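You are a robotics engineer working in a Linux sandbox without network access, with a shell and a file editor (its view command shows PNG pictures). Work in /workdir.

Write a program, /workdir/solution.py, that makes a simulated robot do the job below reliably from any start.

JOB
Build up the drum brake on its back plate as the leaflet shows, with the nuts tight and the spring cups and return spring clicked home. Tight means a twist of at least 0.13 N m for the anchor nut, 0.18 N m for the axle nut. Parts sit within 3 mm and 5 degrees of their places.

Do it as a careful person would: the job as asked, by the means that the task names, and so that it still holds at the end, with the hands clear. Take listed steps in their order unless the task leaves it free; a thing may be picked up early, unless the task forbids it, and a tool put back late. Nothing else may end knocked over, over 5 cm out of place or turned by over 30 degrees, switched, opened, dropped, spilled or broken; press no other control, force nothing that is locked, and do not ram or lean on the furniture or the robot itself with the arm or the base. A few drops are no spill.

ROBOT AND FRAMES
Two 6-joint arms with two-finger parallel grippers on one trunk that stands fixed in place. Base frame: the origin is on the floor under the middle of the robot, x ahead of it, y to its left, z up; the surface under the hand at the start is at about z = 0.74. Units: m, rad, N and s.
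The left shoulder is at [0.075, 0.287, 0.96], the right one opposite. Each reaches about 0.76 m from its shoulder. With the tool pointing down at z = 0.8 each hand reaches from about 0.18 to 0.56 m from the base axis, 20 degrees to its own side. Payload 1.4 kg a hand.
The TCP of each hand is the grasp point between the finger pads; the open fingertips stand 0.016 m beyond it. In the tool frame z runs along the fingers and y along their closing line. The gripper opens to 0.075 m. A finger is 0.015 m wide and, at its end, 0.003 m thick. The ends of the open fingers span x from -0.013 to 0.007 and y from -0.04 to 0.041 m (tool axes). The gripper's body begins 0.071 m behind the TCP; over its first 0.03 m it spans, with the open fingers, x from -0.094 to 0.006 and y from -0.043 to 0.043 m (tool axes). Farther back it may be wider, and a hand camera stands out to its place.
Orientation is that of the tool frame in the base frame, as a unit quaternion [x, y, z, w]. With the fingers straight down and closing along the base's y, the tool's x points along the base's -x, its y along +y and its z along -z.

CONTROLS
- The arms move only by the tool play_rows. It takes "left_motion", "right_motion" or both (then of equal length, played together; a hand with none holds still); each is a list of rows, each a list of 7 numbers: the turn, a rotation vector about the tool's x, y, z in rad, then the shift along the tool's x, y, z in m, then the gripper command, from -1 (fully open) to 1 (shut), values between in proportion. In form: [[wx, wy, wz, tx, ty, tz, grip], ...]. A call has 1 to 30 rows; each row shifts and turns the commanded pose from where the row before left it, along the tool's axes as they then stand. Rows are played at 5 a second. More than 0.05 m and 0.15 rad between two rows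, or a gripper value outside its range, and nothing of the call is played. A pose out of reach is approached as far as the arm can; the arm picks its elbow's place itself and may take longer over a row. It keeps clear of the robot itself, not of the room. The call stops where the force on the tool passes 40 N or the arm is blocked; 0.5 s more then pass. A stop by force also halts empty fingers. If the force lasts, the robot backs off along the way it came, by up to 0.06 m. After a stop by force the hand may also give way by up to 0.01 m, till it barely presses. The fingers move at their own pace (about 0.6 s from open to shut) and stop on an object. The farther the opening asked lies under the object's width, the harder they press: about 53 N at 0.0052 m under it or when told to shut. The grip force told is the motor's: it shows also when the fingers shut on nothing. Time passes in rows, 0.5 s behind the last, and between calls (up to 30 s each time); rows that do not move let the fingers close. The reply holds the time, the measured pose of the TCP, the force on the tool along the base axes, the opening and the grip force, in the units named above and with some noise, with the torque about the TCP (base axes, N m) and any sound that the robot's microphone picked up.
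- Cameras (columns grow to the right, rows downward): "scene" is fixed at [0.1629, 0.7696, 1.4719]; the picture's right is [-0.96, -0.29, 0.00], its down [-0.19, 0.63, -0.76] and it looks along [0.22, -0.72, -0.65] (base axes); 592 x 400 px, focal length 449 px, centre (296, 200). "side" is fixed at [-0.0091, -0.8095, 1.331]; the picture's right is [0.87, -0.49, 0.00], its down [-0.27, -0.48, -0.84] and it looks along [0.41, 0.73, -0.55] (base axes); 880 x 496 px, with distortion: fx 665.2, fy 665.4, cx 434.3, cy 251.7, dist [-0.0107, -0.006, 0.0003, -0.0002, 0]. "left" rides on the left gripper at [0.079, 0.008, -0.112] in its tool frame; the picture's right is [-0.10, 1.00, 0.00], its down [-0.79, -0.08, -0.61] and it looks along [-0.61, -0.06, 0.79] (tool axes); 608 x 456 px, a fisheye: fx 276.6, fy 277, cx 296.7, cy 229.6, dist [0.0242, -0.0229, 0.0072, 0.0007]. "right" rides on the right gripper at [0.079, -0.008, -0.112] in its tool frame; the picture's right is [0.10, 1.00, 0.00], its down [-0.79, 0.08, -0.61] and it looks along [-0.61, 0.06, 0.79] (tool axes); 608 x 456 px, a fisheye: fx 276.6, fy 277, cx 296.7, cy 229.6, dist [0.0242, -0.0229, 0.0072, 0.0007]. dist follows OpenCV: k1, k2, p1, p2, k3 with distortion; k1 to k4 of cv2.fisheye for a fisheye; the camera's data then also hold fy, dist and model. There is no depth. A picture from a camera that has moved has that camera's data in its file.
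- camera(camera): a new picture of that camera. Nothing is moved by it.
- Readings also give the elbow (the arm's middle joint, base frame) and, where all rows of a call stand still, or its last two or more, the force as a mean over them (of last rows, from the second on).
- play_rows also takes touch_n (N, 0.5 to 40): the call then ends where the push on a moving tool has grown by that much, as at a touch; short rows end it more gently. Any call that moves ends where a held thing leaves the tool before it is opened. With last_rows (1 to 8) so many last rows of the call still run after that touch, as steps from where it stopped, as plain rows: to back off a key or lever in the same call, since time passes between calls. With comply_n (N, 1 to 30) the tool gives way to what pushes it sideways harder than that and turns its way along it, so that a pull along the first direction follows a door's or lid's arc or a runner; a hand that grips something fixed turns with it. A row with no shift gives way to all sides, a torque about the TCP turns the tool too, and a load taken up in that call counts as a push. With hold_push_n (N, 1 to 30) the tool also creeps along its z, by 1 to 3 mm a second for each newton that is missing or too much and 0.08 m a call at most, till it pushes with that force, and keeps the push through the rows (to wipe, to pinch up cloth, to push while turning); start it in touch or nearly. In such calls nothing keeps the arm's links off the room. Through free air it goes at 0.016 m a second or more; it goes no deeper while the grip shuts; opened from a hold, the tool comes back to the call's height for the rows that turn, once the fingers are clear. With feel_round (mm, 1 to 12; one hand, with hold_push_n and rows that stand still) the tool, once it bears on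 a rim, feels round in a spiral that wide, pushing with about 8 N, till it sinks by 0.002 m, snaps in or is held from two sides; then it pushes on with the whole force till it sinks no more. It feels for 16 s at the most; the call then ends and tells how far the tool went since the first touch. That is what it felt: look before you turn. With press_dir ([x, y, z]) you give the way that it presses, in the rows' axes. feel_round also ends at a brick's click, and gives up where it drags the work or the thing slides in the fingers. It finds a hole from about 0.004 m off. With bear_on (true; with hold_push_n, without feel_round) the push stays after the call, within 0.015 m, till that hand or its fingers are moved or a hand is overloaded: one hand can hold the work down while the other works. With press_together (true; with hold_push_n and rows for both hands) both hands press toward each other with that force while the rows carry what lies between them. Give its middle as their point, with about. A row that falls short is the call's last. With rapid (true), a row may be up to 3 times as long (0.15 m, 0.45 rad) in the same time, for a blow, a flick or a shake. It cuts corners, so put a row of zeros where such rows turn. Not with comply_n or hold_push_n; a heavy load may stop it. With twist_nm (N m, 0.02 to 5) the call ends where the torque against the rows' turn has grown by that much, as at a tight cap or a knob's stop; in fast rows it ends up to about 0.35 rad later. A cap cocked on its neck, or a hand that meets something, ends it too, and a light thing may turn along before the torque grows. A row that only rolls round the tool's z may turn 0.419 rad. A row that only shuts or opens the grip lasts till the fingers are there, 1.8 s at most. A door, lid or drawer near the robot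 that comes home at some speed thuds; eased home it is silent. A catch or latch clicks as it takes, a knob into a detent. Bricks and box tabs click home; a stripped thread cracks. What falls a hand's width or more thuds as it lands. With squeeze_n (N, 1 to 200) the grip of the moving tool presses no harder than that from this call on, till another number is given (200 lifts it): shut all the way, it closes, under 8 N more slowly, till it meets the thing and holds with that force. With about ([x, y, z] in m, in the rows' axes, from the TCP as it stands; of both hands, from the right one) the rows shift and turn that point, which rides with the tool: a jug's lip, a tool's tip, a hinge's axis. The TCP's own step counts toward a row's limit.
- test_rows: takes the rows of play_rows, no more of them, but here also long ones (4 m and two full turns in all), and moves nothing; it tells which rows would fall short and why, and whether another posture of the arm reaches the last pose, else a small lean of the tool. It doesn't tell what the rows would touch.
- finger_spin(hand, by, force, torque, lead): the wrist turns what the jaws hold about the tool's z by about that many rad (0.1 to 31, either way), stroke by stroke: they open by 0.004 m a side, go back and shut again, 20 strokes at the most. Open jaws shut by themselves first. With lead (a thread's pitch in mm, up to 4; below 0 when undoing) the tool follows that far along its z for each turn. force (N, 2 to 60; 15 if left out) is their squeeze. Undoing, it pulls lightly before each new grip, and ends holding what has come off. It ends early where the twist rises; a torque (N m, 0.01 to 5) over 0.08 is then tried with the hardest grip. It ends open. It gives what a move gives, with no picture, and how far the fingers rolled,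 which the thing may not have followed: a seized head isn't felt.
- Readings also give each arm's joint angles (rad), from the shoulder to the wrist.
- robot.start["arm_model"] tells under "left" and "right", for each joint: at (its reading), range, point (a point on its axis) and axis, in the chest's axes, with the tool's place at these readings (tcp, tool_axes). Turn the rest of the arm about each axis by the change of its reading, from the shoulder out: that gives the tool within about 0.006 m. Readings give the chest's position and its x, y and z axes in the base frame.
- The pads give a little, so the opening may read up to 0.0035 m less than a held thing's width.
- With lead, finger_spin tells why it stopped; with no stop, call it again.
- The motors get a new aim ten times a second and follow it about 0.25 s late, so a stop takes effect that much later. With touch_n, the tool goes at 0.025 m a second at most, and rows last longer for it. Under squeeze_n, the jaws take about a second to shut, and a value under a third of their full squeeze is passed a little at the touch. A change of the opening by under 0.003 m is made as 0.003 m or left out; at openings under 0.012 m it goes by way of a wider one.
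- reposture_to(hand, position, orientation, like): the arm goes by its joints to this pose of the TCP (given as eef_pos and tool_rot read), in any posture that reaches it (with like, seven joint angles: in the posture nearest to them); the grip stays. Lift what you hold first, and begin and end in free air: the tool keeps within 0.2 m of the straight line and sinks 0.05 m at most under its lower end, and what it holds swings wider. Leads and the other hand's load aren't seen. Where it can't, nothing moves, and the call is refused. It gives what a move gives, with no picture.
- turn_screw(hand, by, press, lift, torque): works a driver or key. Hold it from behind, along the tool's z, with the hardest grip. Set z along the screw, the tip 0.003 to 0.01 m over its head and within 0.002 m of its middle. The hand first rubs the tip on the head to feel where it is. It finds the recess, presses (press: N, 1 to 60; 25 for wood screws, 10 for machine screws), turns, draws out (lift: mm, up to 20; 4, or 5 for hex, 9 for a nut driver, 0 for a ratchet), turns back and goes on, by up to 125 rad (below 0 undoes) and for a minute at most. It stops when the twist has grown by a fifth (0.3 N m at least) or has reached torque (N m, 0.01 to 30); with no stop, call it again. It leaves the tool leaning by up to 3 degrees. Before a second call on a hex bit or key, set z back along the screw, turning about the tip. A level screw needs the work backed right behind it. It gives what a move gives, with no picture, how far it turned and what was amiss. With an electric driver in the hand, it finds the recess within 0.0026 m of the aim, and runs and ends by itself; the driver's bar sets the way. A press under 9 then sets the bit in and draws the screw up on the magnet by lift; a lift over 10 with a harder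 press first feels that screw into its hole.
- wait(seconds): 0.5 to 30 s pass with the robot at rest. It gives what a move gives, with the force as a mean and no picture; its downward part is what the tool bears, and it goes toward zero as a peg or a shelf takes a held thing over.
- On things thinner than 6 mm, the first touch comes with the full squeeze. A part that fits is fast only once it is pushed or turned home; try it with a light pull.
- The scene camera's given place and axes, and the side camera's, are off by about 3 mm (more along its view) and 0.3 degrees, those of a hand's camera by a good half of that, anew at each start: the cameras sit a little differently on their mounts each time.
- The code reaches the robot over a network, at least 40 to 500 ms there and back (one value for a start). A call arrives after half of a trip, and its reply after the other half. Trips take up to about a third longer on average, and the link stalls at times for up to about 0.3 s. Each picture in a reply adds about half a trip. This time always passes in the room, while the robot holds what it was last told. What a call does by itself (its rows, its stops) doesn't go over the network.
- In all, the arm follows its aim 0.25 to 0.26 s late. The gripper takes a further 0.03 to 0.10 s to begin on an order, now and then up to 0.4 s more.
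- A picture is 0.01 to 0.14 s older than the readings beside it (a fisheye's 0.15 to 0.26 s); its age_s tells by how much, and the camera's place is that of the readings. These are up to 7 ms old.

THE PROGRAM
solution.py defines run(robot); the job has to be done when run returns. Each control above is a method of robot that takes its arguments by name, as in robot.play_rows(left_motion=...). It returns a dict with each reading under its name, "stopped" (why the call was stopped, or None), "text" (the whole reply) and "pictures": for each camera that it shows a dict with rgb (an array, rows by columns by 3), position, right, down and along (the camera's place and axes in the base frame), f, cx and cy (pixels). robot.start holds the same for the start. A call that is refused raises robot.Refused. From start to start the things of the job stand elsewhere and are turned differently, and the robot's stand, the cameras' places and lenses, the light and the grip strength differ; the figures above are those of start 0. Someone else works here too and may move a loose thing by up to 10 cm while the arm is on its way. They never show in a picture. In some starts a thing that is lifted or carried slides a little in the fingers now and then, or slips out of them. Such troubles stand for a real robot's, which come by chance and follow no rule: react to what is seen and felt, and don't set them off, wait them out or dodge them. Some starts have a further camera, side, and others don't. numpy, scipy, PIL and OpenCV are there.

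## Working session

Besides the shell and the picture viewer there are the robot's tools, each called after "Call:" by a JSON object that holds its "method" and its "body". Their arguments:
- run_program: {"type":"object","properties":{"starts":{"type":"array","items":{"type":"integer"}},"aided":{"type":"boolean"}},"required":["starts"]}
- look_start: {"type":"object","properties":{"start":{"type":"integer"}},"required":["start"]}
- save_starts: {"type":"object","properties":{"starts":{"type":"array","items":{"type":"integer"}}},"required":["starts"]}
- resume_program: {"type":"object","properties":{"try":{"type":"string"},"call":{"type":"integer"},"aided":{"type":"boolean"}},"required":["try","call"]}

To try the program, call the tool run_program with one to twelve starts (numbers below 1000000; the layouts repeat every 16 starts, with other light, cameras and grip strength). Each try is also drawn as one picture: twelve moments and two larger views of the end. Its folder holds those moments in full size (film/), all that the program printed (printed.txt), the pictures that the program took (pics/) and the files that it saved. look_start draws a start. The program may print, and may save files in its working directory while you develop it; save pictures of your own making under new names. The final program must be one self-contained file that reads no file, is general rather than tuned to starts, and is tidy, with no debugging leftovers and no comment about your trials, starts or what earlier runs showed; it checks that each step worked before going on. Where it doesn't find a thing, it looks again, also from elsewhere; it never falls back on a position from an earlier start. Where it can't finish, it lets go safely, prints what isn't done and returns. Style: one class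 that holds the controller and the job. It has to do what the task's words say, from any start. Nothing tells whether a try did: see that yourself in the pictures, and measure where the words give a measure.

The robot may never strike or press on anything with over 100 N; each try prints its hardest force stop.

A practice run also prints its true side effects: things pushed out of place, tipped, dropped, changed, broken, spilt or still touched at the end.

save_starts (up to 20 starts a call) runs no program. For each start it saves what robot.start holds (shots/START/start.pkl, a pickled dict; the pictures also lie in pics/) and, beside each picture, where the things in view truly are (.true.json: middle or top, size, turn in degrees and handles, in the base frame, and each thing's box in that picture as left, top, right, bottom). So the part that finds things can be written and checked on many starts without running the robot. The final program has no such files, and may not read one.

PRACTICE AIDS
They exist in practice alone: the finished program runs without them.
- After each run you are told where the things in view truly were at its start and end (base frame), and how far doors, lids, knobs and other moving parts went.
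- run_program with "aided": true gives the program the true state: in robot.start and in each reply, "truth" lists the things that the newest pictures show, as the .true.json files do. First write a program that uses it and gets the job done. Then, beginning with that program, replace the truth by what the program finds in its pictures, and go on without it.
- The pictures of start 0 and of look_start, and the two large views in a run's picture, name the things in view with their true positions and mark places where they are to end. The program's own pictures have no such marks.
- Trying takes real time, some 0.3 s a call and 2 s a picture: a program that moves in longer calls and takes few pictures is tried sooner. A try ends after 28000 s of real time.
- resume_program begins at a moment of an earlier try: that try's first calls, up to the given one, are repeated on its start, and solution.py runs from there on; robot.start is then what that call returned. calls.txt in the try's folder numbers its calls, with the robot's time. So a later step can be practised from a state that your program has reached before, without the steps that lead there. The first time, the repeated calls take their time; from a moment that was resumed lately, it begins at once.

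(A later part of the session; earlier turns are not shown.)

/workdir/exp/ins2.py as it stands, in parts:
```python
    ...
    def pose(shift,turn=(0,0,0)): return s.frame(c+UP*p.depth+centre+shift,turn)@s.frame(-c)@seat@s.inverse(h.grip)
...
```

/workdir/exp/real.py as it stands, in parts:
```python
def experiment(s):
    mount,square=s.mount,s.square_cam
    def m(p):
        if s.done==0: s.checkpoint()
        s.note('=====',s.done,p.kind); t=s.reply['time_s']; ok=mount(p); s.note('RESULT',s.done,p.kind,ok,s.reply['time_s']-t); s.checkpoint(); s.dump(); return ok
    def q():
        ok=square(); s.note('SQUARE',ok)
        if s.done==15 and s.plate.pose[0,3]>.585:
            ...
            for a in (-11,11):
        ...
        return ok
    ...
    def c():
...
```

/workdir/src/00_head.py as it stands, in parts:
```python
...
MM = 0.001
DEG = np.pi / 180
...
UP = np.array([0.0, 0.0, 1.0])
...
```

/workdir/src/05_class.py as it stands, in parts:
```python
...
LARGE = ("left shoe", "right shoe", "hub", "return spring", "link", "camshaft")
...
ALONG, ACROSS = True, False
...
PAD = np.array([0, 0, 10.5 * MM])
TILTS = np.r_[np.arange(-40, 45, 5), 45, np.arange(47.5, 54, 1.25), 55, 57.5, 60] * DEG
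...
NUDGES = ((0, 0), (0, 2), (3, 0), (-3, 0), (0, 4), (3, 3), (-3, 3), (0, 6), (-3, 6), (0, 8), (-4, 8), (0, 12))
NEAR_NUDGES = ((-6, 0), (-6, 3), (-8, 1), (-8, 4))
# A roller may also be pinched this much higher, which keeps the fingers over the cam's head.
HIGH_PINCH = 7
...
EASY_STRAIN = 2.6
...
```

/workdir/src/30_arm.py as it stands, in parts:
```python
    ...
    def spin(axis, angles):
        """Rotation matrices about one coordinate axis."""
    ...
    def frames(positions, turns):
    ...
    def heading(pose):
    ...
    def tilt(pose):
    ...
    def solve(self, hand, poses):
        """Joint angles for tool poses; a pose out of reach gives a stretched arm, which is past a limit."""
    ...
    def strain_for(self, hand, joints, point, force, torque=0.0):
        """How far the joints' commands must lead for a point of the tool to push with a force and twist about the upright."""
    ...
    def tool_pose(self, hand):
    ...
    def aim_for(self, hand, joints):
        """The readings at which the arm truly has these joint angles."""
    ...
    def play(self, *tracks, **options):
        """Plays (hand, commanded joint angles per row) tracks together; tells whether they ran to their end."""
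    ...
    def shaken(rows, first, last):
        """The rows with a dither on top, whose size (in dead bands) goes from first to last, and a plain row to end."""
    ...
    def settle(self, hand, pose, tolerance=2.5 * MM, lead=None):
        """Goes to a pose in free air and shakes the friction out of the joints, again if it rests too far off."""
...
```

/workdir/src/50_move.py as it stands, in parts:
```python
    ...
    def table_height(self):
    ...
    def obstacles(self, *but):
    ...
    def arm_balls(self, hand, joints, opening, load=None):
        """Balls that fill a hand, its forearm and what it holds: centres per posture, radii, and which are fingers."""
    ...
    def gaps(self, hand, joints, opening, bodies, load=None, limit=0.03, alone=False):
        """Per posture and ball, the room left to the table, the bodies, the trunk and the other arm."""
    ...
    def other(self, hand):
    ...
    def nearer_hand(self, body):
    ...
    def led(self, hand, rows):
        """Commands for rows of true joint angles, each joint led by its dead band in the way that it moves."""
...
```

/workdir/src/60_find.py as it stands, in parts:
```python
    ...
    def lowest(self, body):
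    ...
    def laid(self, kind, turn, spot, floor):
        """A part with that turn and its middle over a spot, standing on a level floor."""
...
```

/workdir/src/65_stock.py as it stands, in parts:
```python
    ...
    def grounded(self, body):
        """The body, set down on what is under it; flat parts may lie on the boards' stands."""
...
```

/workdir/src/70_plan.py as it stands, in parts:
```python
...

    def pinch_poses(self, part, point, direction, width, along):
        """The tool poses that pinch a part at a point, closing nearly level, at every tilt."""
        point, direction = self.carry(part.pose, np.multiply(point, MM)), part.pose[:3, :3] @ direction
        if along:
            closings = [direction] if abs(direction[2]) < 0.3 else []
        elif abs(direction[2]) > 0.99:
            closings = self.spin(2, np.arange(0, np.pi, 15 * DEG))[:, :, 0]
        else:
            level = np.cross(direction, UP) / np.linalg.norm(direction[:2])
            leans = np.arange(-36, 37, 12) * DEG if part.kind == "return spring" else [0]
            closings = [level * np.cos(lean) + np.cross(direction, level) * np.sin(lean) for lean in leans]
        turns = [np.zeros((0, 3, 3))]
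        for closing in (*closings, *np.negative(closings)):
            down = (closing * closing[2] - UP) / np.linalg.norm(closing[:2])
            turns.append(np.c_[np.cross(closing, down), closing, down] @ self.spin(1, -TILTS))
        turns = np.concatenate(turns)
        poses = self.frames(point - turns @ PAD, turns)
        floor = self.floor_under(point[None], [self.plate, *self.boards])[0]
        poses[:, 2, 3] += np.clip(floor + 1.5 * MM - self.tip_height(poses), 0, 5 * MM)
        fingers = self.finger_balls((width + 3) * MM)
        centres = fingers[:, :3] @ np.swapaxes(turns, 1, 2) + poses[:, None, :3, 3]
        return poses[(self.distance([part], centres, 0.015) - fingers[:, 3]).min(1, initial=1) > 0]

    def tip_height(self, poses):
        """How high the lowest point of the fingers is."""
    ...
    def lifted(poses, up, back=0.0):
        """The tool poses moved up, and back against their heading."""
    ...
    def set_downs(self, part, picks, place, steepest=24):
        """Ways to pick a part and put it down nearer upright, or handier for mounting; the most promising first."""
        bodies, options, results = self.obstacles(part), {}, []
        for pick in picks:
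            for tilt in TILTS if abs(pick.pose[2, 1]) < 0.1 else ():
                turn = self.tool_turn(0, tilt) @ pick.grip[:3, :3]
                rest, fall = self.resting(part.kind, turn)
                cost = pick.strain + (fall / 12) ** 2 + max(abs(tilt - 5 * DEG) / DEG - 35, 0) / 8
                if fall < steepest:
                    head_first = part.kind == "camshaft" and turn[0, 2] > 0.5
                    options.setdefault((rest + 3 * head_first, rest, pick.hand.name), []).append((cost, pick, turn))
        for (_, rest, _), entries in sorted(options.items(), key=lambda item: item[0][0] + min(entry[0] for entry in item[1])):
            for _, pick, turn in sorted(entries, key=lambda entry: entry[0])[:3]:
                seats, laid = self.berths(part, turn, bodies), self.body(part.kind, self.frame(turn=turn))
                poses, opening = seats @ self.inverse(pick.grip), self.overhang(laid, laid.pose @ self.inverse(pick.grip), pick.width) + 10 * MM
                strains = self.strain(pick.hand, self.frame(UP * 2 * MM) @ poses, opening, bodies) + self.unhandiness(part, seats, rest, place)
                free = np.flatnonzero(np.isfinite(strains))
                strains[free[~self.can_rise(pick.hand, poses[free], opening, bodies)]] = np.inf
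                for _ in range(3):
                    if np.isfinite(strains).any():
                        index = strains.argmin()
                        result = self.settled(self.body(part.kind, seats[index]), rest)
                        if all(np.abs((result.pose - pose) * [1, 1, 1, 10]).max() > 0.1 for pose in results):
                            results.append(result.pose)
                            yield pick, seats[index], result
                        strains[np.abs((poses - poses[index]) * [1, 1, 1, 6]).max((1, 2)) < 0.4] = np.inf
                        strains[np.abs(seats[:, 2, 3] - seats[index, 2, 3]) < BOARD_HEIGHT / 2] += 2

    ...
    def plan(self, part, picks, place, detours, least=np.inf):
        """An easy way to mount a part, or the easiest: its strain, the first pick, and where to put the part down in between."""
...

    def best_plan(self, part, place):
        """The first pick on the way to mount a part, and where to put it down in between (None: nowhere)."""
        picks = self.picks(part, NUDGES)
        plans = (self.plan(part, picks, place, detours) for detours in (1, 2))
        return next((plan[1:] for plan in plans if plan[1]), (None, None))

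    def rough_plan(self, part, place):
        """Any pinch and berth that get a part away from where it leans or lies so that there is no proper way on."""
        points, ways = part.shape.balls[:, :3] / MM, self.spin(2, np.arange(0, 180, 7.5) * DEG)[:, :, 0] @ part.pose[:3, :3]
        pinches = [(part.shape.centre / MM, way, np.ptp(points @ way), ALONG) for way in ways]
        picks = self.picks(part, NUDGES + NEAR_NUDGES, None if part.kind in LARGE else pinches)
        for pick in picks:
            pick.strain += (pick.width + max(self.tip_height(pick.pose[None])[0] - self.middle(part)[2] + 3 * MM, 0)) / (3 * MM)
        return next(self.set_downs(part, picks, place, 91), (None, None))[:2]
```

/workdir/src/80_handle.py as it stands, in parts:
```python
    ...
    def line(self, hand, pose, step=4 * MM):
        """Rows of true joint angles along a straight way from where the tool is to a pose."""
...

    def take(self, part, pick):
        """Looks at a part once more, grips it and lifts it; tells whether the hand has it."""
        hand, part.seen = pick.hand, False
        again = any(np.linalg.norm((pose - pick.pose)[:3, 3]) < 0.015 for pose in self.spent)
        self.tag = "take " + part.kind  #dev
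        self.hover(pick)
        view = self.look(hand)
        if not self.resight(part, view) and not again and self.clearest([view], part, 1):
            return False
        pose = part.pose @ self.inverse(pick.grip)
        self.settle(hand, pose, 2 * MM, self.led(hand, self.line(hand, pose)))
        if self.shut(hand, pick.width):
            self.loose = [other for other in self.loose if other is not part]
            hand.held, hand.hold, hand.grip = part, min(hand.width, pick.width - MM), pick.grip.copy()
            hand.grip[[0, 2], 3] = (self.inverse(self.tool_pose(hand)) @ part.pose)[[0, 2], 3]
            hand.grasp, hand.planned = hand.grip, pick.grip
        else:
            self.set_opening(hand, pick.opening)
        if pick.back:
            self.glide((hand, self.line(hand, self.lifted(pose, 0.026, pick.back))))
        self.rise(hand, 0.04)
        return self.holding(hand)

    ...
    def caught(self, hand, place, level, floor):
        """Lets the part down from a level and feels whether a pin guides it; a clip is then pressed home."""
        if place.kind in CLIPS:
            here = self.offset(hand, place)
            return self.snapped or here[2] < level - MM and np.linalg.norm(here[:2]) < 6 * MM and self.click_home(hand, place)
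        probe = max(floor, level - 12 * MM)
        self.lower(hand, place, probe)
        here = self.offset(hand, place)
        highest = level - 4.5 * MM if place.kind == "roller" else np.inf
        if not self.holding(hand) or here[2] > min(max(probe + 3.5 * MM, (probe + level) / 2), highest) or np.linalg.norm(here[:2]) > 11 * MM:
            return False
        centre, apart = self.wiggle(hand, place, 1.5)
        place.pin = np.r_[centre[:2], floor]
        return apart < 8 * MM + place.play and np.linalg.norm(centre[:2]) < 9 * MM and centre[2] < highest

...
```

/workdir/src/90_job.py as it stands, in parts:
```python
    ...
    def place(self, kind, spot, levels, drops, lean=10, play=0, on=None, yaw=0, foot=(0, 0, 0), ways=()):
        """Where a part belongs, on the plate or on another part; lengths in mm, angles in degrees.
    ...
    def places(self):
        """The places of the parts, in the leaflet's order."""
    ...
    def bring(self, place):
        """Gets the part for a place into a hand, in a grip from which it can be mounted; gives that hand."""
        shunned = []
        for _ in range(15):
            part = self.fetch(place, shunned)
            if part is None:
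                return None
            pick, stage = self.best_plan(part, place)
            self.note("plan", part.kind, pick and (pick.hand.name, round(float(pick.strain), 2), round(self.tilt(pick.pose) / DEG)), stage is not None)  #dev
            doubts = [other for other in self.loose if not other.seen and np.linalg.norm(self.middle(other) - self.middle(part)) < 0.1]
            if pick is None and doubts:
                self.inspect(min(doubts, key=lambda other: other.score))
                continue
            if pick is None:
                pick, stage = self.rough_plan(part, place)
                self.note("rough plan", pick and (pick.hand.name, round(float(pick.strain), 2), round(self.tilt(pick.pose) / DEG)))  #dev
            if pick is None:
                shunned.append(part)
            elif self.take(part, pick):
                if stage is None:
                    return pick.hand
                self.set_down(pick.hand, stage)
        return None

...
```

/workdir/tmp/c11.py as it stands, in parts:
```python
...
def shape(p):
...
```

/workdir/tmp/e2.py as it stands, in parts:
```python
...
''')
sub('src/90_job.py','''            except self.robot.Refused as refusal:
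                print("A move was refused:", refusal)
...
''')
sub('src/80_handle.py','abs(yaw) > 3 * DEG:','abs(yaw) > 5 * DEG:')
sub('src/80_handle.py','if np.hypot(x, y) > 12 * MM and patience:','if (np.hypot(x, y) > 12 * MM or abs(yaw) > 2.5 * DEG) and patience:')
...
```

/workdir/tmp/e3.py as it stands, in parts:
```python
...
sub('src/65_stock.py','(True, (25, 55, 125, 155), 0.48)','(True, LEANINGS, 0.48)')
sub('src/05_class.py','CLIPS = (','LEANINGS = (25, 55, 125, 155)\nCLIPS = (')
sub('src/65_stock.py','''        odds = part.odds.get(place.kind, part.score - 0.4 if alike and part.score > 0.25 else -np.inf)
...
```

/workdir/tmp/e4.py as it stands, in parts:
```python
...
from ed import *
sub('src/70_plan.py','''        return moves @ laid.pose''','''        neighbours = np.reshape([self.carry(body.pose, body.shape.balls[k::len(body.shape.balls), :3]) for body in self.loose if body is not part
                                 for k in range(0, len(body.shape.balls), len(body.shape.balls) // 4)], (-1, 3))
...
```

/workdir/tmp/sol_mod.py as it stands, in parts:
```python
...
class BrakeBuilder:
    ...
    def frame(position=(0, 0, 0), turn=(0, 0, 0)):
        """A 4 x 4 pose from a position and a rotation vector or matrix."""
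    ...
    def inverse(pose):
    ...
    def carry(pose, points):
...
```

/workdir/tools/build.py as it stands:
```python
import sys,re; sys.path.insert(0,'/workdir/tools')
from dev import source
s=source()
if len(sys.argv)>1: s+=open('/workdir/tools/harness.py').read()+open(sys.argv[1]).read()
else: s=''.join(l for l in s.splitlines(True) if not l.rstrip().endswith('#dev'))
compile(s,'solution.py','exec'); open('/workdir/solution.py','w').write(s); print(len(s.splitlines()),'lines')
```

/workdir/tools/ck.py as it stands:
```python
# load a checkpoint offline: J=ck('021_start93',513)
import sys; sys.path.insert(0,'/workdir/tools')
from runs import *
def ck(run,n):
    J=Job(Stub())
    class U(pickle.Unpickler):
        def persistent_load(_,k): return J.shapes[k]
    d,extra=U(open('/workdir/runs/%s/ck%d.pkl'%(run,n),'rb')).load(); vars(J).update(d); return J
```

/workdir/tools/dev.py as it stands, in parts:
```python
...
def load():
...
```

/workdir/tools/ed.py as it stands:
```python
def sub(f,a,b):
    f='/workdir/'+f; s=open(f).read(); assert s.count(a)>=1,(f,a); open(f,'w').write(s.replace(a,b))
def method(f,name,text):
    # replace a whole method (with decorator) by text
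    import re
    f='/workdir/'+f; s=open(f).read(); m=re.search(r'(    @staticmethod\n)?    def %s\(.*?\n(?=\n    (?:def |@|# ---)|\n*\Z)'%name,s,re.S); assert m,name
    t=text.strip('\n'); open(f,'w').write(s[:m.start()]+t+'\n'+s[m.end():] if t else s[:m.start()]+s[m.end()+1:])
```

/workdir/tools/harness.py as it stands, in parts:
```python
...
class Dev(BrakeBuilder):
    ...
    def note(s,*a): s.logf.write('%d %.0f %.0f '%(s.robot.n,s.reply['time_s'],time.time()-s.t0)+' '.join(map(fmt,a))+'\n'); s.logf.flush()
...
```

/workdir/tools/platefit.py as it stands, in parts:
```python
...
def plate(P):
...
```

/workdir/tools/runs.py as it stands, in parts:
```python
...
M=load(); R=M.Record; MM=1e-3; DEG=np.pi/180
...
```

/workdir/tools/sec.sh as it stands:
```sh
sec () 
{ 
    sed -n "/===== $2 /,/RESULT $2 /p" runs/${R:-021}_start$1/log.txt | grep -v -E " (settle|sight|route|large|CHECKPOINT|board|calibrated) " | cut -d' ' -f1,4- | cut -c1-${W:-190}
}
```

```bash
cd /workdir; export OMP_NUM_THREADS=1 OPENBLAS_NUM_THREADS=1; cat > tmp/e40.py <<'E'
import sys; sys.path.insert(0,'/workdir/tools')
from ed import *
method('src/70_plan.py','best_plan','''    def best_plan(self, part, place):
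        """The first pick on the way to mount a part, and where to put it down in between (None: nowhere)."""
        picks = [pick for pick in self.picks(part, NUDGES)
                 if part.kind in LARGE or pick.strain < EASY_STRAIN or not self.stretched(pick.hand, pick.pose)]
        plans = (self.plan(part, picks, place, detours) for detours in (1, 2))
        return next((plan[1:] for plan in plans if plan[1]), (None, None))
''')
method('src/70_plan.py','rough_plan','''    def rough_plan(self, part, place):
        """Any pinch and berth that get a part away from where it leans or lies so that there is no proper way on."""
        picks = self.picks(part, NUDGES + NEAR_NUDGES) if part.kind in LARGE else self.rough_picks(part)
        for pick in picks:
            tip = self.tip_height(pick.pose[None])[0] + abs(pick.pose[2, 1]) * pick.width / 2
            pick.strain += (pick.width + max(tip - self.middle(part)[2] + 3 * MM, 0)) / (3 * MM)
        return next(self.set_downs(part, picks, place, 91), (None, None))[:2]

    def rough_picks(self, part):
        """Pinches across a small part from any side. Far out they may be canted, which gains reach; the part then tips to the pads."""
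        points, middle = part.shape.balls[:, :3] / MM, self.middle(part)
        far = np.linalg.norm(middle - self.nearer_hand(part).shoulder) > FAR_OUT
        ways = (self.spin(2, np.arange(0, 180, 7.5) * DEG)[:, None] @ self.spin(1, CANTS if far else CANTS[:1]))[..., 0].reshape(-1, 3)
        pinches = [(part.shape.centre / MM, way, np.ptp(points @ way), ALONG) for way in ways @ part.pose[:3, :3]]
        picks = self.picks(part, NUDGES, pinches) or self.picks(part, NEAR_NUDGES, pinches)
        for pick in picks:
            closing = pick.pose[:3, 1]
            pick.grip = self.inverse(pick.pose) @ self.frame(middle, np.cross(closing * [1, 1, 0], closing)) @ self.frame(-middle) @ part.pose
            pick.width = np.ptp(points @ pick.grip[1, :3]) * MM
        return picks
''')
sub('src/70_plan.py','''            for tilt in TILTS if abs(pick.pose[2, 1]) < 0.1 else ():''','''            for tilt in TILTS if abs(pick.pose[2, 1]) < 0.1 or part.kind not in LARGE else ():''')
sub('src/70_plan.py','''    def pinch_poses(self''','''    def stretched(self, hand, pose):
        return self.solve(hand, pose)[2] < STRETCHED_ELBOW

    def pinch_poses(self''')
sub('src/05_class.py','''# A roller may also''','''# Farther than this from the shoulder, the fingers may close at a cant; with a straighter elbow, they feel for the ground.
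FAR_OUT = 0.66
CANTS = np.array([0, -16.5, 16.5]) * DEG
STRETCHED_ELBOW = 0.92
# A roller may also''')
sub('src/80_handle.py','''        hand, part.seen = pick.hand, False
''','''        hand, part.seen, relative = pick.hand, False, self.inverse(part.pose) @ pick.pose
''')
sub('src/80_handle.py','''        pose = part.pose @ self.inverse(pick.grip)
        self.settle(hand, pose, 2 * MM, self.led(hand, self.line(hand, pose)))
''','''        pose = part.pose @ relative
        clearance = self.tip_height(pose[None])[0] - abs(pose[2, 1]) * pick.opening / 2 - self.lowest(part)
        if self.stretched(hand, pose) and clearance < 4.5 * MM and part.kind not in LARGE:
            self.touch_down(hand, self.lifted(pose, 0, -2 * MM))
        else:
            self.settle(hand, pose, 2 * MM, self.led(hand, self.line(hand, pose)))
''')
sub('src/80_handle.py','''    def take(self, part, pick):''','''    def touch_down(self, hand, pose):
        """Rests the fingertips on the ground under a pose, as a stretched arm doesn't settle well in free air."""
        aim, lead = pose, self.led(hand, self.line(hand, pose))
        for _ in range(4):
            joints = self.aim_for(hand, self.solve(hand, aim))
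            push = joints + self.strain_for(hand, joints, PAD, -UP * 2)
            self.play((hand, np.vstack([lead, self.shaken(np.linspace(joints, push, 4)[[*range(4), *[3] * 10]], 1.1, 0.6)])))
            miss = self.carry(self.tool_pose(hand), PAD) - self.carry(pose, PAD)
            self.note("touch down", (hand.joints - joints) / DEG, miss / MM)  #dev
            if np.linalg.norm(miss[:2]) < 2 * MM and miss[2] < MM:
                return
            aim, lead = self.frame(-0.7 * np.r_[miss[:2], max(miss[2], 0)]) @ aim, joints[None]

    def take(self, part, pick):''')
sub('src/80_handle.py','''        return apart < 8 * MM + place.play and''','''        slack = 5.5 * MM if place.kind == "link" else 8 * MM + place.play
        return apart < slack and''')
sub('src/90_job.py','''            doubts = [other for other in self.loose if not other.seen and np.linalg.norm(self.middle(other) - self.middle(part)) < 0.1]
''','''            ends = np.array([self.middle(part), self.carry(place.pose, part.shape.centre)])
            doubts = [other for other in self.loose if not other.seen and np.linalg.norm(self.middle(other) - ends, axis=1).min() < 0.1]
''')
E
python tmp/e40.py && python tools/build.py exp/real.py >/dev/null; cat > tmp/q35.py <<'E'
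import sys; sys.path.insert(0,'/workdir/tools')
from ck import *
import time
for run,n,kind,k,xy in (('028_start141',380,'roller',7,(0.7478,0.3023)),('028_start141',380,'roller',7,(0.7448,0.299)),('028_start141',380,'roller',7,(0.753,0.3023)),('028_start141',52,'roller',7,(0.7478,0.3023)),('028_start142',787,'anchor nut',10,(0.7529,0.2893)),('028_start142',787,'anchor nut',10,(0.7602,0.2877)),('028_start142',59,'anchor nut',10,(0.7529,0.2893)))[int(sys.argv[1])::2]:
    J=ck(run,n); place=[p for p,_ in zip(J.places(),range(k+1))][-1]; J.site=place; J.spent=[]
    part=max(J.loose,key=lambda p:J.middle(p)[0]*(J.middle(p)[1]>0.25))
    part=J.grounded(J.laid(kind,part.pose[:3,:3] if part.pose[2,2]>.9 else np.eye(3),np.array([*xy,0]),0)); J.loose=[p for p in J.loose if np.linalg.norm(J.middle(p)-J.middle(part))>.025]+[part]
    t=time.time(); p,stage=J.best_plan(part,place); how='plan'
    if p is None: p,stage=J.rough_plan(part,place); how='rough'
    print(run,n,xy,how,round(time.time()-t,1),end=' ')
    if p is None: print(None); continue
    q=J.solve(p.hand,p.pose); room,f=J.gaps(p.hand,q[None],p.opening,J.obstacles(part),None,0.014,alone=True)
    print(round(p.strain,2),round(p.width,4),round(p.opening,4),'tilt',round(J.tilt(p.pose)/DEG),round(J.heading(p.pose)/DEG),'cant',p.pose[2,1].round(2),'elbow',q[2].round(2),'pad-mid',((J.carry(p.pose,M.PAD)-J.middle(part))*1e3).round(1),'tip',round((J.tip_height(p.pose[None])[0]-J.table_height())*1e3,1),room[0,f].min().round(4),room[0,~f].min().round(4),'grip',p.grip[1,:3].round(2),None if stage is None else (stage[:3,3].round(3),stage[2,2].round(3)),flush=True)
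E
timeout 250 python tmp/q35.py 0 & timeout 250 python tmp/q35.py 1; wait
```

```text
028_start141 380 (0.7478, 0.3023) rough 6.6 12.3 0.0209 0.0418 tilt 50 -23 cant 0.28 elbow 0.6 pad-mid [-2.7  1.1  8. ] tip 7.5 0.0016 0.0066 grip [0.38 0.92 0.02] (array([ 0.405, -0.144,  0.744]), np.float64(0.985))
028_start141 380 (0.7448, 0.299) rough 6.9 11.4 0.0207 0.0387 tilt 51 0 cant 0.0 elbow 0.57 pad-mid [-3.   0.   7.8] tip 7.5 0.0075 0.0035 grip [ 0.  1. -0.] (array([ 0.405, -0.144,  0.744]), np.float64(0.981))
028_start141 380 (0.753, 0.3023) rough 5.6 13.52 0.0209 0.0418 tilt 52 -15 cant 0.28 elbow 0.66 pad-mid [-3.7  1.  10. ] tip 9.5 0.0036 0.0022 grip [0.26 0.97 0.02] (array([ 0.405, -0.144,  0.743]), np.float64(0.991))
028_start142 787 (0.7529, 0.2893) plan 0.5 1.02 0.0194 0.0374 tilt 49 0 cant 0.0 elbow 0.76 pad-mid [0.  0.  5.9] tip 3.5 0.0035 0.0061 grip [0. 1. 0.] None
028_start141 52 (0.7478, 0.3023) rough 6.3 None
028_start142 787 (0.7602, 0.2877) plan 0.4 1.61 0.0194 0.0374 tilt 49 0 cant 0.0 elbow 0.63 pad-mid [0.  0.  5.9] tip 3.5 0.0035 0.0061 grip [0. 1. 0.] None
028_start142 59 (0.7529, 0.2893) rough 5.6 10.42 0.0187 0.0367 tilt 49 -15 cant 0.0 elbow 0.68 pad-mid [0.  0.  7.9] tip 5.5 0.0006 0.0053 grip [0.26 0.97 0.  ] (array([ 0.406, -0.194,  0.744]), np.float64(0.988))
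```

```bash
cd /workdir; export OMP_NUM_THREADS=1 OPENBLAS_NUM_THREADS=1; cat > tmp/q36.py <<'E'
import sys; sys.path.insert(0,'/workdir/tools')
from ck import *
import time
for run,n,kind,k,xy in (('028_start141',380,'roller',7,(0.7478,0.3023)),):
    J=ck(run,n); place=[p for p,_ in zip(J.places(),range(k+1))][-1]; J.site=place; J.spent=[]
    part=max(J.loose,key=lambda p:J.middle(p)[0]*(J.middle(p)[1]>0.25))
    part=J.grounded(J.laid(kind,np.eye(3),np.array([*xy,0]),0)); J.loose=[p for p in J.loose if np.linalg.norm(J.middle(p)-J.middle(part))>.025]+[part]
    print([(p.kind,J.middle(p).round(3)) for p in J.loose if J.middle(p)[1]>.1])
    for p in J.rough_picks(part)[:24]:
        q=J.solve(p.hand,p.pose); room,f=J.gaps(p.hand,q[None],p.opening,J.obstacles(part),None,0.014,alone=True); r=np.where(f,1,room[0]); cen,rad,_=J.arm_balls(p.hand,q,p.opening)
        print(round(p.strain,2),round(p.opening,4),'tilt',round(J.tilt(p.pose)/DEG),round(J.heading(p.pose)/DEG),'cant',p.pose[2,1].round(2),'q',q.round(2),'pad-mid',((J.carry(p.pose,M.PAD)-J.middle(part))*1e3).round(1),'tip',round((J.tip_height(p.pose[None])[0]-J.table_height())*1e3,1),room[0,f].min().round(4),room[0,~f].min().round(4),cen[r.argmin()].round(3),rad[r.argmin()],p.back)
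    h=J.hands[0] if J.hands[0].name=='left' else J.hands[1]; B=J.obstacles(part); c=np.r_[xy,J.table_height()]
    for cant in (0,11,16.5,22,27):
      for w in (0.031,0.036):
        H,T,A=[g.ravel() for g in np.meshgrid(np.arange(-60,16,3.75)*DEG,np.arange(44,66,1.25)*DEG,np.array([0,3,6])*MM)]
        turns=J.spin(2,H)@J.spin(0,cant*DEG)@J.spin(1,-T)@M.DOWN
        poses=J.frames(c+np.c_[np.cos(H),np.sin(H),0*H]*A[:,None]-turns@M.PAD,turns)
        poses[:,2,3]+=c[2]+1.5*MM+np.sin(cant*DEG)*w/2-J.tip_height(poses)
        q=J.solve(h,poses); room,f=J.gaps(h,q,w,B,None,0.014,alone=True); ok=room[:,~f].min(1)>0.0015
        out=[]
        for a in (0,3,6):
            e=np.where(ok&(np.abs(A-a*MM)<1e-6),q[:,2],0); k=e.argmax(); out.append('%.2f h%.0f t%.0f r%.1f'%(e[k],H[k]/DEG,T[k]/DEG,room[k,~f].min()/MM))
        print(cant,w,out)
E
timeout 250 python tmp/q36.py
```

```text
[('link', array([0.472, 0.192, 0.764])), ('return spring', array([0.415, 0.256, 0.767])), ('cup', array([0.619, 0.227, 0.758])), ('steady spring', array([0.581, 0.175, 0.761])), ('anchor nut', array([0.407, 0.446, 0.747])), ('roller', array([0.748, 0.302, 0.749]))]
3.06 0.0418 tilt 51 -15 cant 0.28 q [ 0.02  1.4   0.69  0.15  1.56 -0.37] pad-mid [-3.7  1.  10. ] tip 9.5 0.0036 0.0054 [0.598 0.34  0.765] 0.006 0.0
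3.06 0.0418 tilt 51 -23 cant 0.28 q [-0.01  1.41  0.67  0.16  1.43 -0.47] pad-mid [-2.7  1.1  8. ] tip 7.5 0.0016 0.0034 [0.605 0.359 0.763] 0.006 0.0
3.06 0.0418 tilt 51 -23 cant 0.28 q [-0.    1.43  0.62  0.19  1.43 -0.47] pad-mid [0. 0. 9.] tip 8.5 0.0026 0.0044 [0.608 0.358 0.764] 0.006 0.0
3.12 0.0418 tilt 51 -15 cant 0.28 q [ 0.02  1.44  0.61  0.19  1.56 -0.37] pad-mid [0. 0. 9.] tip 8.5 0.0026 0.0044 [0.602 0.339 0.764] 0.006 0.0
3.12 0.0418 tilt 52 -15 cant 0.28 q [ 0.02  1.41  0.68  0.13  1.55 -0.37] pad-mid [ 0.  0. 10.] tip 9.5 0.0036 0.0022 [0.602 0.34  0.762] 0.006 0.0
3.13 0.0418 tilt 52 -23 cant 0.28 q [-0.01  1.4   0.68  0.13  1.42 -0.46] pad-mid [ 0.  0. 10.] tip 9.5 0.0036 0.0022 [0.608 0.359 0.762] 0.006 0.0
3.18 0.0418 tilt 50 -23 cant 0.28 q [-0.    1.44  0.6   0.23  1.44 -0.47] pad-mid [-2.7  1.1  8. ] tip 7.5 0.0016 0.0066 [0.605 0.358 0.766] 0.006 0.0
3.21 0.0358 tilt 55 -37 cant 0.28 q [-0.07  1.45  0.61  0.19  1.14 -0.66] pad-mid [0. 0. 9.] tip 8.5 0.0025 0.0069 [0.629 0.395 0.755] 0.006 0.0
3.23 0.0418 tilt 55 -37 cant 0.28 q [-0.07  1.45  0.61  0.19  1.14 -0.66] pad-mid [ 0.  0. 10.] tip 9.5 0.0022 0.0079 [0.629 0.395 0.756] 0.006 0.0
3.27 0.0418 tilt 50 -15 cant 0.28 q [ 0.02  1.44  0.59  0.22  1.57 -0.37] pad-mid [-2.8  0.7  8. ] tip 7.5 0.0016 0.0066 [0.599 0.339 0.766] 0.006 0.0
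3.43 0.0358 tilt 54 -37 cant 0.28 q [-0.07  1.45  0.6   0.21  1.15 -0.66] pad-mid [-2.3  1.8  8. ] tip 7.5 0.0012 0.0091 [0.626 0.396 0.757] 0.006 0.0
3.45 0.0418 tilt 52 -30 cant 0.28 q [-0.03  1.43  0.63  0.19  1.29 -0.56] pad-mid [ 0.  0. 10.] tip 9.5 0.0033 0.0028 [0.617 0.377 0.762] 0.006 0.0
3.46 0.0418 tilt 51 -8 cant 0.28 q [ 0.05  1.43  0.63  0.19  1.68 -0.28] pad-mid [-3.8  0.5 10. ] tip 9.5 0.0036 0.0054 [0.595 0.321 0.765] 0.006 0.0
3.47 0.0358 tilt 51 -30 cant 0.28 q [-0.03  1.43  0.61  0.22  1.31 -0.57] pad-mid [-2.5  1.4  8. ] tip 7.5 0.0024 0.0039 [0.614 0.377 0.763] 0.006 0.0
3.49 0.0418 tilt 52 -30 cant 0.28 q [-0.03  1.43  0.63  0.18  1.29 -0.56] pad-mid [0. 0. 9.] tip 8.5 0.0024 0.0018 [0.617 0.377 0.761] 0.006 0.0
3.5 0.0418 tilt 52 -8 cant 0.28 q [ 0.05  1.4   0.7   0.12  1.67 -0.28] pad-mid [-3.8  0.5 10. ] tip 9.5 0.0036 0.0022 [0.595 0.322 0.762] 0.006 0.0
3.54 0.0418 tilt 54 -37 cant 0.28 q [-0.06  1.47  0.55  0.24  1.15 -0.66] pad-mid [0. 0. 9.] tip 8.5 0.0018 0.0101 [0.628 0.394 0.758] 0.006 0.0
3.58 0.0418 tilt 50 -23 cant 0.28 q [-0.    1.46  0.54  0.26  1.44 -0.47] pad-mid [0. 0. 9.] tip 8.5 0.0026 0.0076 [0.608 0.357 0.767] 0.006 0.0
3.66 0.0418 tilt 51 -30 cant 0.28 q [-0.03  1.46  0.56  0.24  1.31 -0.56] pad-mid [0. 0. 9.] tip 8.5 0.0026 0.0046 [0.617 0.376 0.764] 0.006 0.0
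3.79 0.0418 tilt 50 -15 cant 0.28 q [ 0.02  1.47  0.52  0.26  1.57 -0.37] pad-mid [0. 0. 9.] tip 8.5 0.0026 0.0076 [0.602 0.338 0.767] 0.006 0.0
3.84 0.0387 tilt 52 0 cant 0.0 q [0.   1.43 0.61 0.21 1.57 0.  ] pad-mid [-4.   0.   9.8] tip 9.5 0.0095 0.0022 [0.593 0.302 0.762] 0.006 0.0
3.89 0.0358 tilt 50 -30 cant 0.28 q [-0.03  1.46  0.54  0.28  1.32 -0.57] pad-mid [-2.5  1.4  8. ] tip 7.5 0.0024 0.0068 [0.614 0.376 0.766] 0.006 0.0
3.95 0.0418 tilt 51 -8 cant 0.28 q [ 0.05  1.47  0.54  0.23  1.68 -0.28] pad-mid [0. 0. 9.] tip 8.5 0.0026 0.0044 [0.598 0.32  0.764] 0.006 0.0
4.02 0.0418 tilt 49 -23 cant 0.28 q [ 0.    1.47  0.51  0.3   1.45 -0.47] pad-mid [-2.7  1.1  8.1] tip 7.5 0.0016 0.0097 [0.605 0.357 0.77 ] 0.006 0.0
0 0.031 ['0.24 h-60 t44 r11.6', '0.24 h-60 t44 r13.6', '0.24 h-60 t44 r14.0']
0 0.036 ['0.24 h-60 t44 r11.6', '0.24 h-60 t44 r13.6', '0.24 h-60 t44 r14.0']
11 0.031 ['0.48 h-34 t55 r2.1', '0.38 h-34 t55 r2.1', '0.24 h-60 t44 r13.0']
11 0.036 ['0.48 h-34 t55 r2.6', '0.38 h-34 t55 r2.6', '0.24 h-60 t44 r13.0']
16.5 0.031 ['0.69 h-34 t55 r3.7', '0.64 h-34 t55 r3.7', '0.60 h-34 t55 r3.5']
16.5 0.036 ['0.69 h-34 t55 r4.4', '0.64 h-34 t55 r4.4', '0.60 h-34 t55 r3.5']
22 0.031 ['0.85 h-34 t56 r1.8', '0.82 h-34 t56 r1.8', '0.78 h-34 t56 r1.8']
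22 0.036 ['0.85 h-34 t56 r2.7', '0.82 h-34 t56 r2.7', '0.79 h-34 t56 r2.7']
27 0.031 ['0.94 h-34 t56 r3.2', '0.91 h-34 t56 r3.2', '0.88 h-34 t56 r3.2']
27 0.036 ['0.94 h-34 t56 r4.4', '0.91 h-34 t56 r4.4', '0.88 h-34 t56 r4.4']
```

```bash
cd /workdir; export OMP_NUM_THREADS=1 OPENBLAS_NUM_THREADS=1; cat > tmp/q37.py <<'E'
import sys; sys.path.insert(0,'/workdir/tools')
from ck import *
import glob
for run in ('028_start141','028_start142','027_start125','027_start126','026_start109','026_start110','028_start128','028_start129'):
    n=min(int(f.split('ck')[-1][:-4]) for f in glob.glob('runs/%s/ck*.pkl'%run))
    try: J=ck(run,n)
    except Exception as e: print(run,e); continue
    h=[h for h in J.hands if h.name=='left'][0]
    print(run,h.base[:3,3].round(4),(h.model[:6]/DEG).round(1),(h.model[18:21]/MM).round(1),J.plate.pose[:3,3].round(3),J.boards[0].pose[:3,3].round(3),J.table_height().round(4), [(p.kind,J.middle(p).round(3)) for p in J.loose if J.middle(p)[0]>.7])
E
timeout 250 python tmp/q37.py; grep -h "chest position" runs/028_start14[12]/replies.txt | head; python - <<'E'
import pickle
for s in (13,14):
    try:
        d=pickle.load(open('/workdir/shots/%d/start.pkl'%s,'rb')); print(d['chest position'] if 'chest position' in d else [k for k in d])
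    except Exception as e: print(e)
E
```

```text
028_start141 [0.044 0.304 0.953] [-0.4  0.6 -1.2 -2.  -1.6  2.2] [-0.9  0.3  2.3] [ 0.556 -0.025  0.792] [0.555 0.254 0.754] 0.7419 [('roller', array([0.745, 0.298, 0.748]))]
028_start142 [0.074 0.295 0.947] [ 0.5  0.7 -1.8  5.9  2.  -2.2] [-1.6  0.2  0.3] [ 0.556 -0.075  0.793] [0.555 0.204 0.755] 0.7426 [('cup', array([0.752, 0.286, 0.747]))]
027_start125 [0.044 0.305 0.953] [-0.4  0.8 -1.5 -1.8 -1.8  2. ] [-1.1  0.7  2.5] [ 0.555 -0.025  0.791] [0.555 0.254 0.753] 0.7411 [('roller', array([0.745, 0.299, 0.747]))]
027_start126 [0.075 0.296 0.942] [ 0.6  0.6 -3.   7.2  1.9 -2.2] [-0.7  0.1 -0. ] [ 0.556 -0.075  0.792] [0.556 0.204 0.754] 0.7421 [('anchor nut', array([0.753, 0.286, 0.747]))]
026_start109 [0.045 0.303 0.951] [-0.4  0.4 -1.5 -1.6 -1.7  1.8] [-1.1 -0.4  1.8] [ 0.555 -0.025  0.791] [0.554 0.253 0.753] 0.7414 [('roller', array([0.745, 0.298, 0.748]))]
026_start110 [0.075 0.298 0.95 ] [ 0.6  0.8 -1.7  5.7  1.6 -2.3] [-1.   1.   1.2] [ 0.556 -0.075  0.793] [0.556 0.206 0.755] 0.7426 [('cup', array([0.754, 0.287, 0.747]))]
028_start128 [0.051 0.305 0.964] [-0.4  0.5  0.3 -2.2 -1.6  4.3] [-1.  -0.3  3.2] [ 0.405 -0.025  0.79 ] [0.405 0.254 0.752] 0.7404 []
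028_start129 [0.066 0.304 0.961] [-1.1  0.5  0.5  1.5 -3.3  1.2] [-1.2  0.4  3.3] [ 0.455 -0.025  0.79 ] [0.454 0.255 0.752] 0.7403 []
[-0.0, -0.0, 0.96]
[0.0003, -0.0001, 0.9598]
```

```bash
cd /workdir; export OMP_NUM_THREADS=1 OPENBLAS_NUM_THREADS=1; cat > tmp/e41.py <<'E'
import sys; sys.path.insert(0,'/workdir/tools')
from ed import *
sub('src/05_class.py','CANTS = np.array([0, -16.5, 16.5]) * DEG','CANTS = np.array([0, -19.5, 19.5]) * DEG')
sub('src/70_plan.py','closings = [direction] if abs(direction[2]) < 0.3 else []','closings = [direction] if abs(direction[2]) < 0.34 else []')
sub('src/70_plan.py','''        picks = self.picks(part, NUDGES, pinches) or self.picks(part, NEAR_NUDGES, pinches)
        for pick in picks:
            closing = pick.pose[:3, 1]
''','''        picks = self.picks(part, NUDGES + NEAR_NUDGES, pinches)
        for pick in picks:
            closing, short = pick.pose[:3, 1], (middle - self.carry(pick.pose, PAD)) @ np.cross(pick.pose[:3, 1], UP)
            pick.strain += max(short, 0) / (2 * MM)
''')
E
python tmp/e41.py && python tools/build.py exp/real.py >/dev/null; sed -i 's/^    t=time.time(); p,stage/    J.loose=[p for p in J.loose if p.kind!="left shoe"]\n    t=time.time(); p,stage/' tmp/q35.py
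timeout 250 python tmp/q35.py 0 & timeout 250 python tmp/q35.py 1; wait
```

```text
028_start141 380 (0.7478, 0.3023) rough 5.9 12.39 0.021 0.0362 tilt 52 -38 cant 0.33 elbow 0.62 pad-mid [0. 0. 8.] tip 7.5 0.001 0.0122 grip [0.61 0.79 0.03] (array([ 0.405, -0.145,  0.743]), np.float64(0.991))
028_start141 380 (0.7448, 0.299) rough 6.3 12.2 0.021 0.0362 tilt 50 -30 cant 0.33 elbow 0.66 pad-mid [0. 0. 8.] tip 7.5 0.0014 0.0064 grip [0.5  0.87 0.03] (array([ 0.405, -0.144,  0.744]), np.float64(0.984))
028_start141 380 (0.753, 0.3023) rough 5.1 12.92 0.021 0.0422 tilt 55 -38 cant 0.33 elbow 0.61 pad-mid [0. 0. 9.] tip 8.5 0.0015 0.0069 grip [0.61 0.79 0.03] (array([ 0.405, -0.144,  0.744]), np.float64(0.984))
028_start142 787 (0.7529, 0.2893) plan 0.3 1.02 0.0194 0.0374 tilt 49 0 cant 0.0 elbow 0.76 pad-mid [0.  0.  5.9] tip 3.5 0.0035 0.0061 grip [0. 1. 0.] None
028_start141 52 (0.7478, 0.3023) rough 5.5 12.39 0.021 0.0362 tilt 52 -38 cant 0.33 elbow 0.62 pad-mid [0. 0. 8.] tip 7.5 0.001 0.0122 grip [0.61 0.79 0.03] (array([ 0.405, -0.145,  0.743]), np.float64(0.991))
028_start142 59 (0.7529, 0.2893) plan 0.3 1.02 0.0194 0.0374 tilt 49 0 cant 0.0 elbow 0.76 pad-mid [0.  0.  5.9] tip 3.5 0.0035 0.0061 grip [0. 1. 0.] None
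028_start142 787 (0.7602, 0.2877) plan 0.3 1.61 0.0194 0.0374 tilt 49 0 cant 0.0 elbow 0.63 pad-mid [0.  0.  5.9] tip 3.5 0.0035 0.0061 grip [0. 1. 0.] None
```

```bash
cd /workdir; grep -n "def " src/60_find.py src/20_vision.py src/25_stain.py | cut -c1-150; python - <<'E'
import re
t=open('/workdir/src/60_find.py').read()+open('/workdir/src/20_vision.py').read()+open('/workdir/src/25_stain.py').read()+open('/workdir/src/10_geom.py').read()
for n in ('find_large','home_in','snap','floor_under'):
    m=re.search(r'    def %s\(.*?(?=\n    def |\n    @|\Z)'%n,t,re.S); print(m.group(0))
E
. tools/sec.sh; R=028 W=150 sec 130 8 | head -40
```

```text
src/60_find.py:3:    def body(self, kind, pose):
src/60_find.py:6:    def middle(self, body):
src/60_find.py:9:    def lowest(self, body):
src/60_find.py:12:    def laid(self, kind, turn, spot, floor):
src/60_find.py:18:    def rest_turns(self, kind, step, tilts=None):
src/60_find.py:29:    def clearest(self, views, body, count):
src/60_find.py:42:    def refine(self, body, views, shift, rise, tilt, yaw, reaches, others=()):
src/60_find.py:48:    def edge_maps(self, views):
src/60_find.py:75:    def sweep(self, maps, bodies, count, allowed=None):
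src/60_find.py:101:    def find_boards(self, views, maps):
src/60_find.py:125:    def anchor(self, views):
src/60_find.py:132:    def forget_fields(views):
src/60_find.py:136:    def fit_large(self, bodies, views):
src/60_find.py:150:    def find_large(self, kind, views, maps):
src/60_find.py:158:    def find_standing(self, kind, views, spots):
src/60_find.py:163:    def open_ground(self, spot):
src/60_find.py:168:    def red_streaks(self, views):
src/60_find.py:190:    def find_return_spring(self, views):
src/60_find.py:204:    def rested(self, body):
src/60_find.py:218:    def snap(self, body, view, span, ways=(X, Y, 0.4 * Z)):
src/60_find.py:228:    def colour_near(self, view, spot):
src/60_find.py:235:    def blobs(self, views, near=None, radius=ROAMING, shade=1):
src/60_find.py:268:    def floor_under(self, points, bodies, stands=0.0):
src/60_find.py:278:    def silhouettes(self, view, bodies):
src/60_find.py:294:    def guesses(self, view, spot, kinds, by_stain, tilts=None):
src/60_find.py:313:    def along_sight(view, point, height):
src/60_find.py:317:    def find_small(self, views, spot, kinds):
src/20_vision.py:4:    def lens_project(lens, points):
src/20_vision.py:22:    def project(self, view, points):
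src/20_vision.py:26:    def sight_lines(view, pixels):
src/20_vision.py:35:    def make_view(self, picture):
src/20_vision.py:49:    def edge_fields(view):
src/20_vision.py:65:    def sample(image, pixels, mode=cv2.INTER_LINEAR):
src/20_vision.py:72:    def visible_edges(self, view, bodies, others=()):
src/20_vision.py:87:    def edge_support(self, view, edges, shifts=((0, 0),), blur=0.0):
src/20_vision.py:96:    def edge_offsets(self, view, edges, reach):
src/20_vision.py:112:    def edge_slopes(self, view, edges, pivot):
src/20_vision.py:118:    def fit(self, bodies, views, pivot, spread, reaches=(3, 2, 1.2, 0.8), others=(), start=np.zeros(6)):
src/20_vision.py:147:    def best_shifts(self, view, edges, span, count=1):
src/25_stain.py:4:    def close_up(self, view, spot, colour, reach, others):
src/25_stain.py:26:    def paint(self, close_up, body):
src/25_stain.py:31:        def fill(faces, shades):
src/25_stain.py:37:        def sheen(normals):
src/25_stain.py:62:    def halo(close_up, painted):
src/25_stain.py:66:    def agreement(self, close_up, body):
src/25_stain.py:72:    def close_up_of(self, view, body, margin, others):
src/25_stain.py:76:    def stain_score(self, close_up, body):
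src/25_stain.py:82:    def slide(self, close_up, body, span):
src/25_stain.py:98:    def align(self, close_up, body, spread, pivot=None, blurs=(4, 2.5, 1.5, 1.5)):
src/25_stain.py:115:    def home_in(self, body, view, span, rise, tilt, others):
    def find_large(self, kind, views, maps):
        """Fits of a large part at the likeliest places for it."""
        fits = []
        for floor in {"link": (1.2,), "camshaft": (0, 1)}.get(kind, (0.7,)):
            trials = [self.laid(kind, turn, np.zeros(2), self.table_height() + floor * BOARD_HEIGHT) for turn in self.rest_turns(kind, 5)]
            fits += self.fit_large(self.sweep(maps, trials, 5, self.open_ground), views)
        return fits

    def home_in(self, body, view, span, rise, tilt, others):
        """A loose part fitted to a view within a span, led by its stain or, where that fails, by its edges alone."""
        close_up, fits = self.close_up_of(view, body, span, others), []
        yaw = 0.15 if KINDS[body.kind].order or abs(body.pose[2, 2]) < 0.99 else 0
        for by_stain in (True, False)["shoe" in body.kind:]:
            fit = self.body(body.kind, body.pose.copy())
            if by_stain and self.slide(close_up, fit, span) < 0.4:
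                continue
            if by_stain and body.kind == "return spring":
                fit.score = self.align(close_up, fit, (rise, rise, rise, 0.1, tilt, 0.1), fit.pose, (4, 3, 2, 1.5, 1.2)) - 0.45
                return fit
            if by_stain:
                self.align(close_up, fit, (3 * MM, 3 * MM, 0, tilt, tilt, yaw), blurs=(3, 2, 1.5))
            else:
                self.snap(fit, view, span)
            self.refine(fit, [view], 2 * MM, rise, tilt, yaw, (1.5, 1.2, 0.8) if by_stain else (3, 2, 1.2, 0.8), others)
            fit.edge = fit.score  #dev
            fit.score += self.stain_score(close_up, fit)
            fits.append(fit)
            if fit.score > 0.25:
                break
        return max(fits, key=lambda fit: fit.score)
    # ------------------------------------------------------------------ frames and shapes

    def snap(self, body, view, span, ways=(X, Y, 0.4 * Z)):
        """Shifts a body within a span, along the ways by their length, to where it matches a view best; gives how well."""
        edges, middle = self.visible_edges(view, [body]), self.middle(body)
        if edges.weights.sum() < 8:
            return 0.0
        match, shift = self.best_shifts(view, edges, span * view.lens.fx / np.linalg.norm(middle - view.pose[:3, 3]))[0]
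        slopes = (self.project(view, middle + np.multiply(ways, MM)) - self.project(view, middle)).T / MM
        body.pose[:3, 3] += np.linalg.pinv(slopes, 0.2) @ shift @ np.array(ways)
        return match / (edges.weights.sum() + 10)

    def floor_under(self, points, bodies, stands=0.0):
        """The height of the table, or of the bodies' broad level faces and their stands up to a height, under each point."""
        floor = np.full(points.shape[:-1], self.table_height())
        for body in bodies:
            for prism in body.shape.prisms:
                if prism.radius > 0.06 and prism.high - prism.low < 0.013 or prism.high < stands:
                    over = self.outline_distance(prism, self.carry(self.inverse(body.pose), points * [1, 1, 0] + UP * body.pose[2, 3])) < 0
                    floor[over] = np.maximum(floor[over], body.pose[2, 3] + prism.high)
        return floor

386 ===== 8 link
391 inspected link [0.3699 0.1933 0.7657] 1.6 0.648 link/0:0.57
391 plan link ('left', 0.62, -5) False
393 resight link 0.719 [-0.4341 0.876 -0.857]
396 shut left 24 23.1 53.5
398 held link [0.36 0.31 0.23 0.16 0.08 0.10] [0.14 -0.03 0.07 -0.10 0.12 0.05]
401 located 0.339 [-2.84 2.47 -0.21]
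401 held link [0.50 0.45 0.40 0.23 0.23 0.19] [0.72 -0.03 -0.34 0.07 -0.14 0.16]
401 offset [0.29 -0.08 22.66]
403 located 0.316 [-2.62 2.91 -0.30]
403 held link [0.48 0.43 0.38 0.26 0.25 0.19] [0.69 0.02 -0.26 0.03 -0.66 0.06]
403 offset [-1.28 0.33 7.55]
406 touched [-3.94 -0.40 1.84] [1.00 0.00 0.00]
407 swept [10.16 -4.55 1.91]
408 lowered [15.72 -11.23 17.99] 5
410 located 0.244 [-0.9128 -0.3744 0.3008]
410 held link [0.51 0.46 0.26 0.26 0.22 0.19] [0.50 -0.03 -0.27 0.02 1.08 0.16]
412 touched [-8.97 1.54 -9.82] [1.00 0.00 0.00]
413 swept [-4.60 -2.84 -10.86]
414 lowered [-5.62 -4.31 6.15] 5
419 wiggled [-8.06 -3.45 6.03] 16.3 [1.96 -9.99 0.48] [2.38 6.34 -0.09] [3.41 2.46 -0.22] [-7.75 1.19 -0.17]
421 held link [0.52 0.47 0.37 0.30 0.16 0.21] [0.37 -0.04 -0.38 0.10 1.86 0.13]
426 pecked [-3.14 0.95 -10.63]
427 lowered [-2.54 0.02 6.79] 5
432 wiggled [-3.83 -0.92 6.69] 6.34 [0.11 -4.29 0.02] [0.80 2.01 0.61] [0.94 1.28 -0.38] [-1.85 1.00 -0.25]
433 lowered [-2.05 0.59 6.79] 0
433 PUT True
437 located 0.315 [-0.47 3.19 -0.10]
437 check link [0.06 0.04 -0.01 -0.05 0.02 0.02] [2.13 2.06 -0.11] [0.30 0.01 1.86]
439 located 0.333 [-0.21 2.65 -0.05]
441 located 0.252 [-2.03 -0.97 -0.15]
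441 check link [0.03 0.06 -0.01 -0.03 -0.01 -0.01] [0.7354 0.2262 0.2241] [0.7729 -0.0269 -0.554]
441 NOT SEATED
492 spring [-9.32 -4.81 0.57 2.79 2.05 -0.72 -6.33 -10.26 -13.03 -15.07 -16.16 -14.41 -13.08 -13.14 -12.10]
492 stock hub [0.298 -0.3594 0.781] 0.395 {'hub': 0.77}
492 stock return spring [0.2721 0.3504 0.7615] 69.7 {'return spring': 0.53}
492 stock steady spring [0.4802 0.1751 0.7604] 1.71e-06 {'steady spring': 0.61}
492 stock steady spring [0.4712 -0.2265 0.761] 0 {'steady spring': 0.59}
492 stock cup [0.3851 -0.224 0.759] 0 {'anchor nut': 0.32, 'cup': 0.54}
492 stock anchor nut [0.4784 -0.3214 0.7586] 8.54e-07 {'anchor nut': 0.66, 'cup': 0.48}
```

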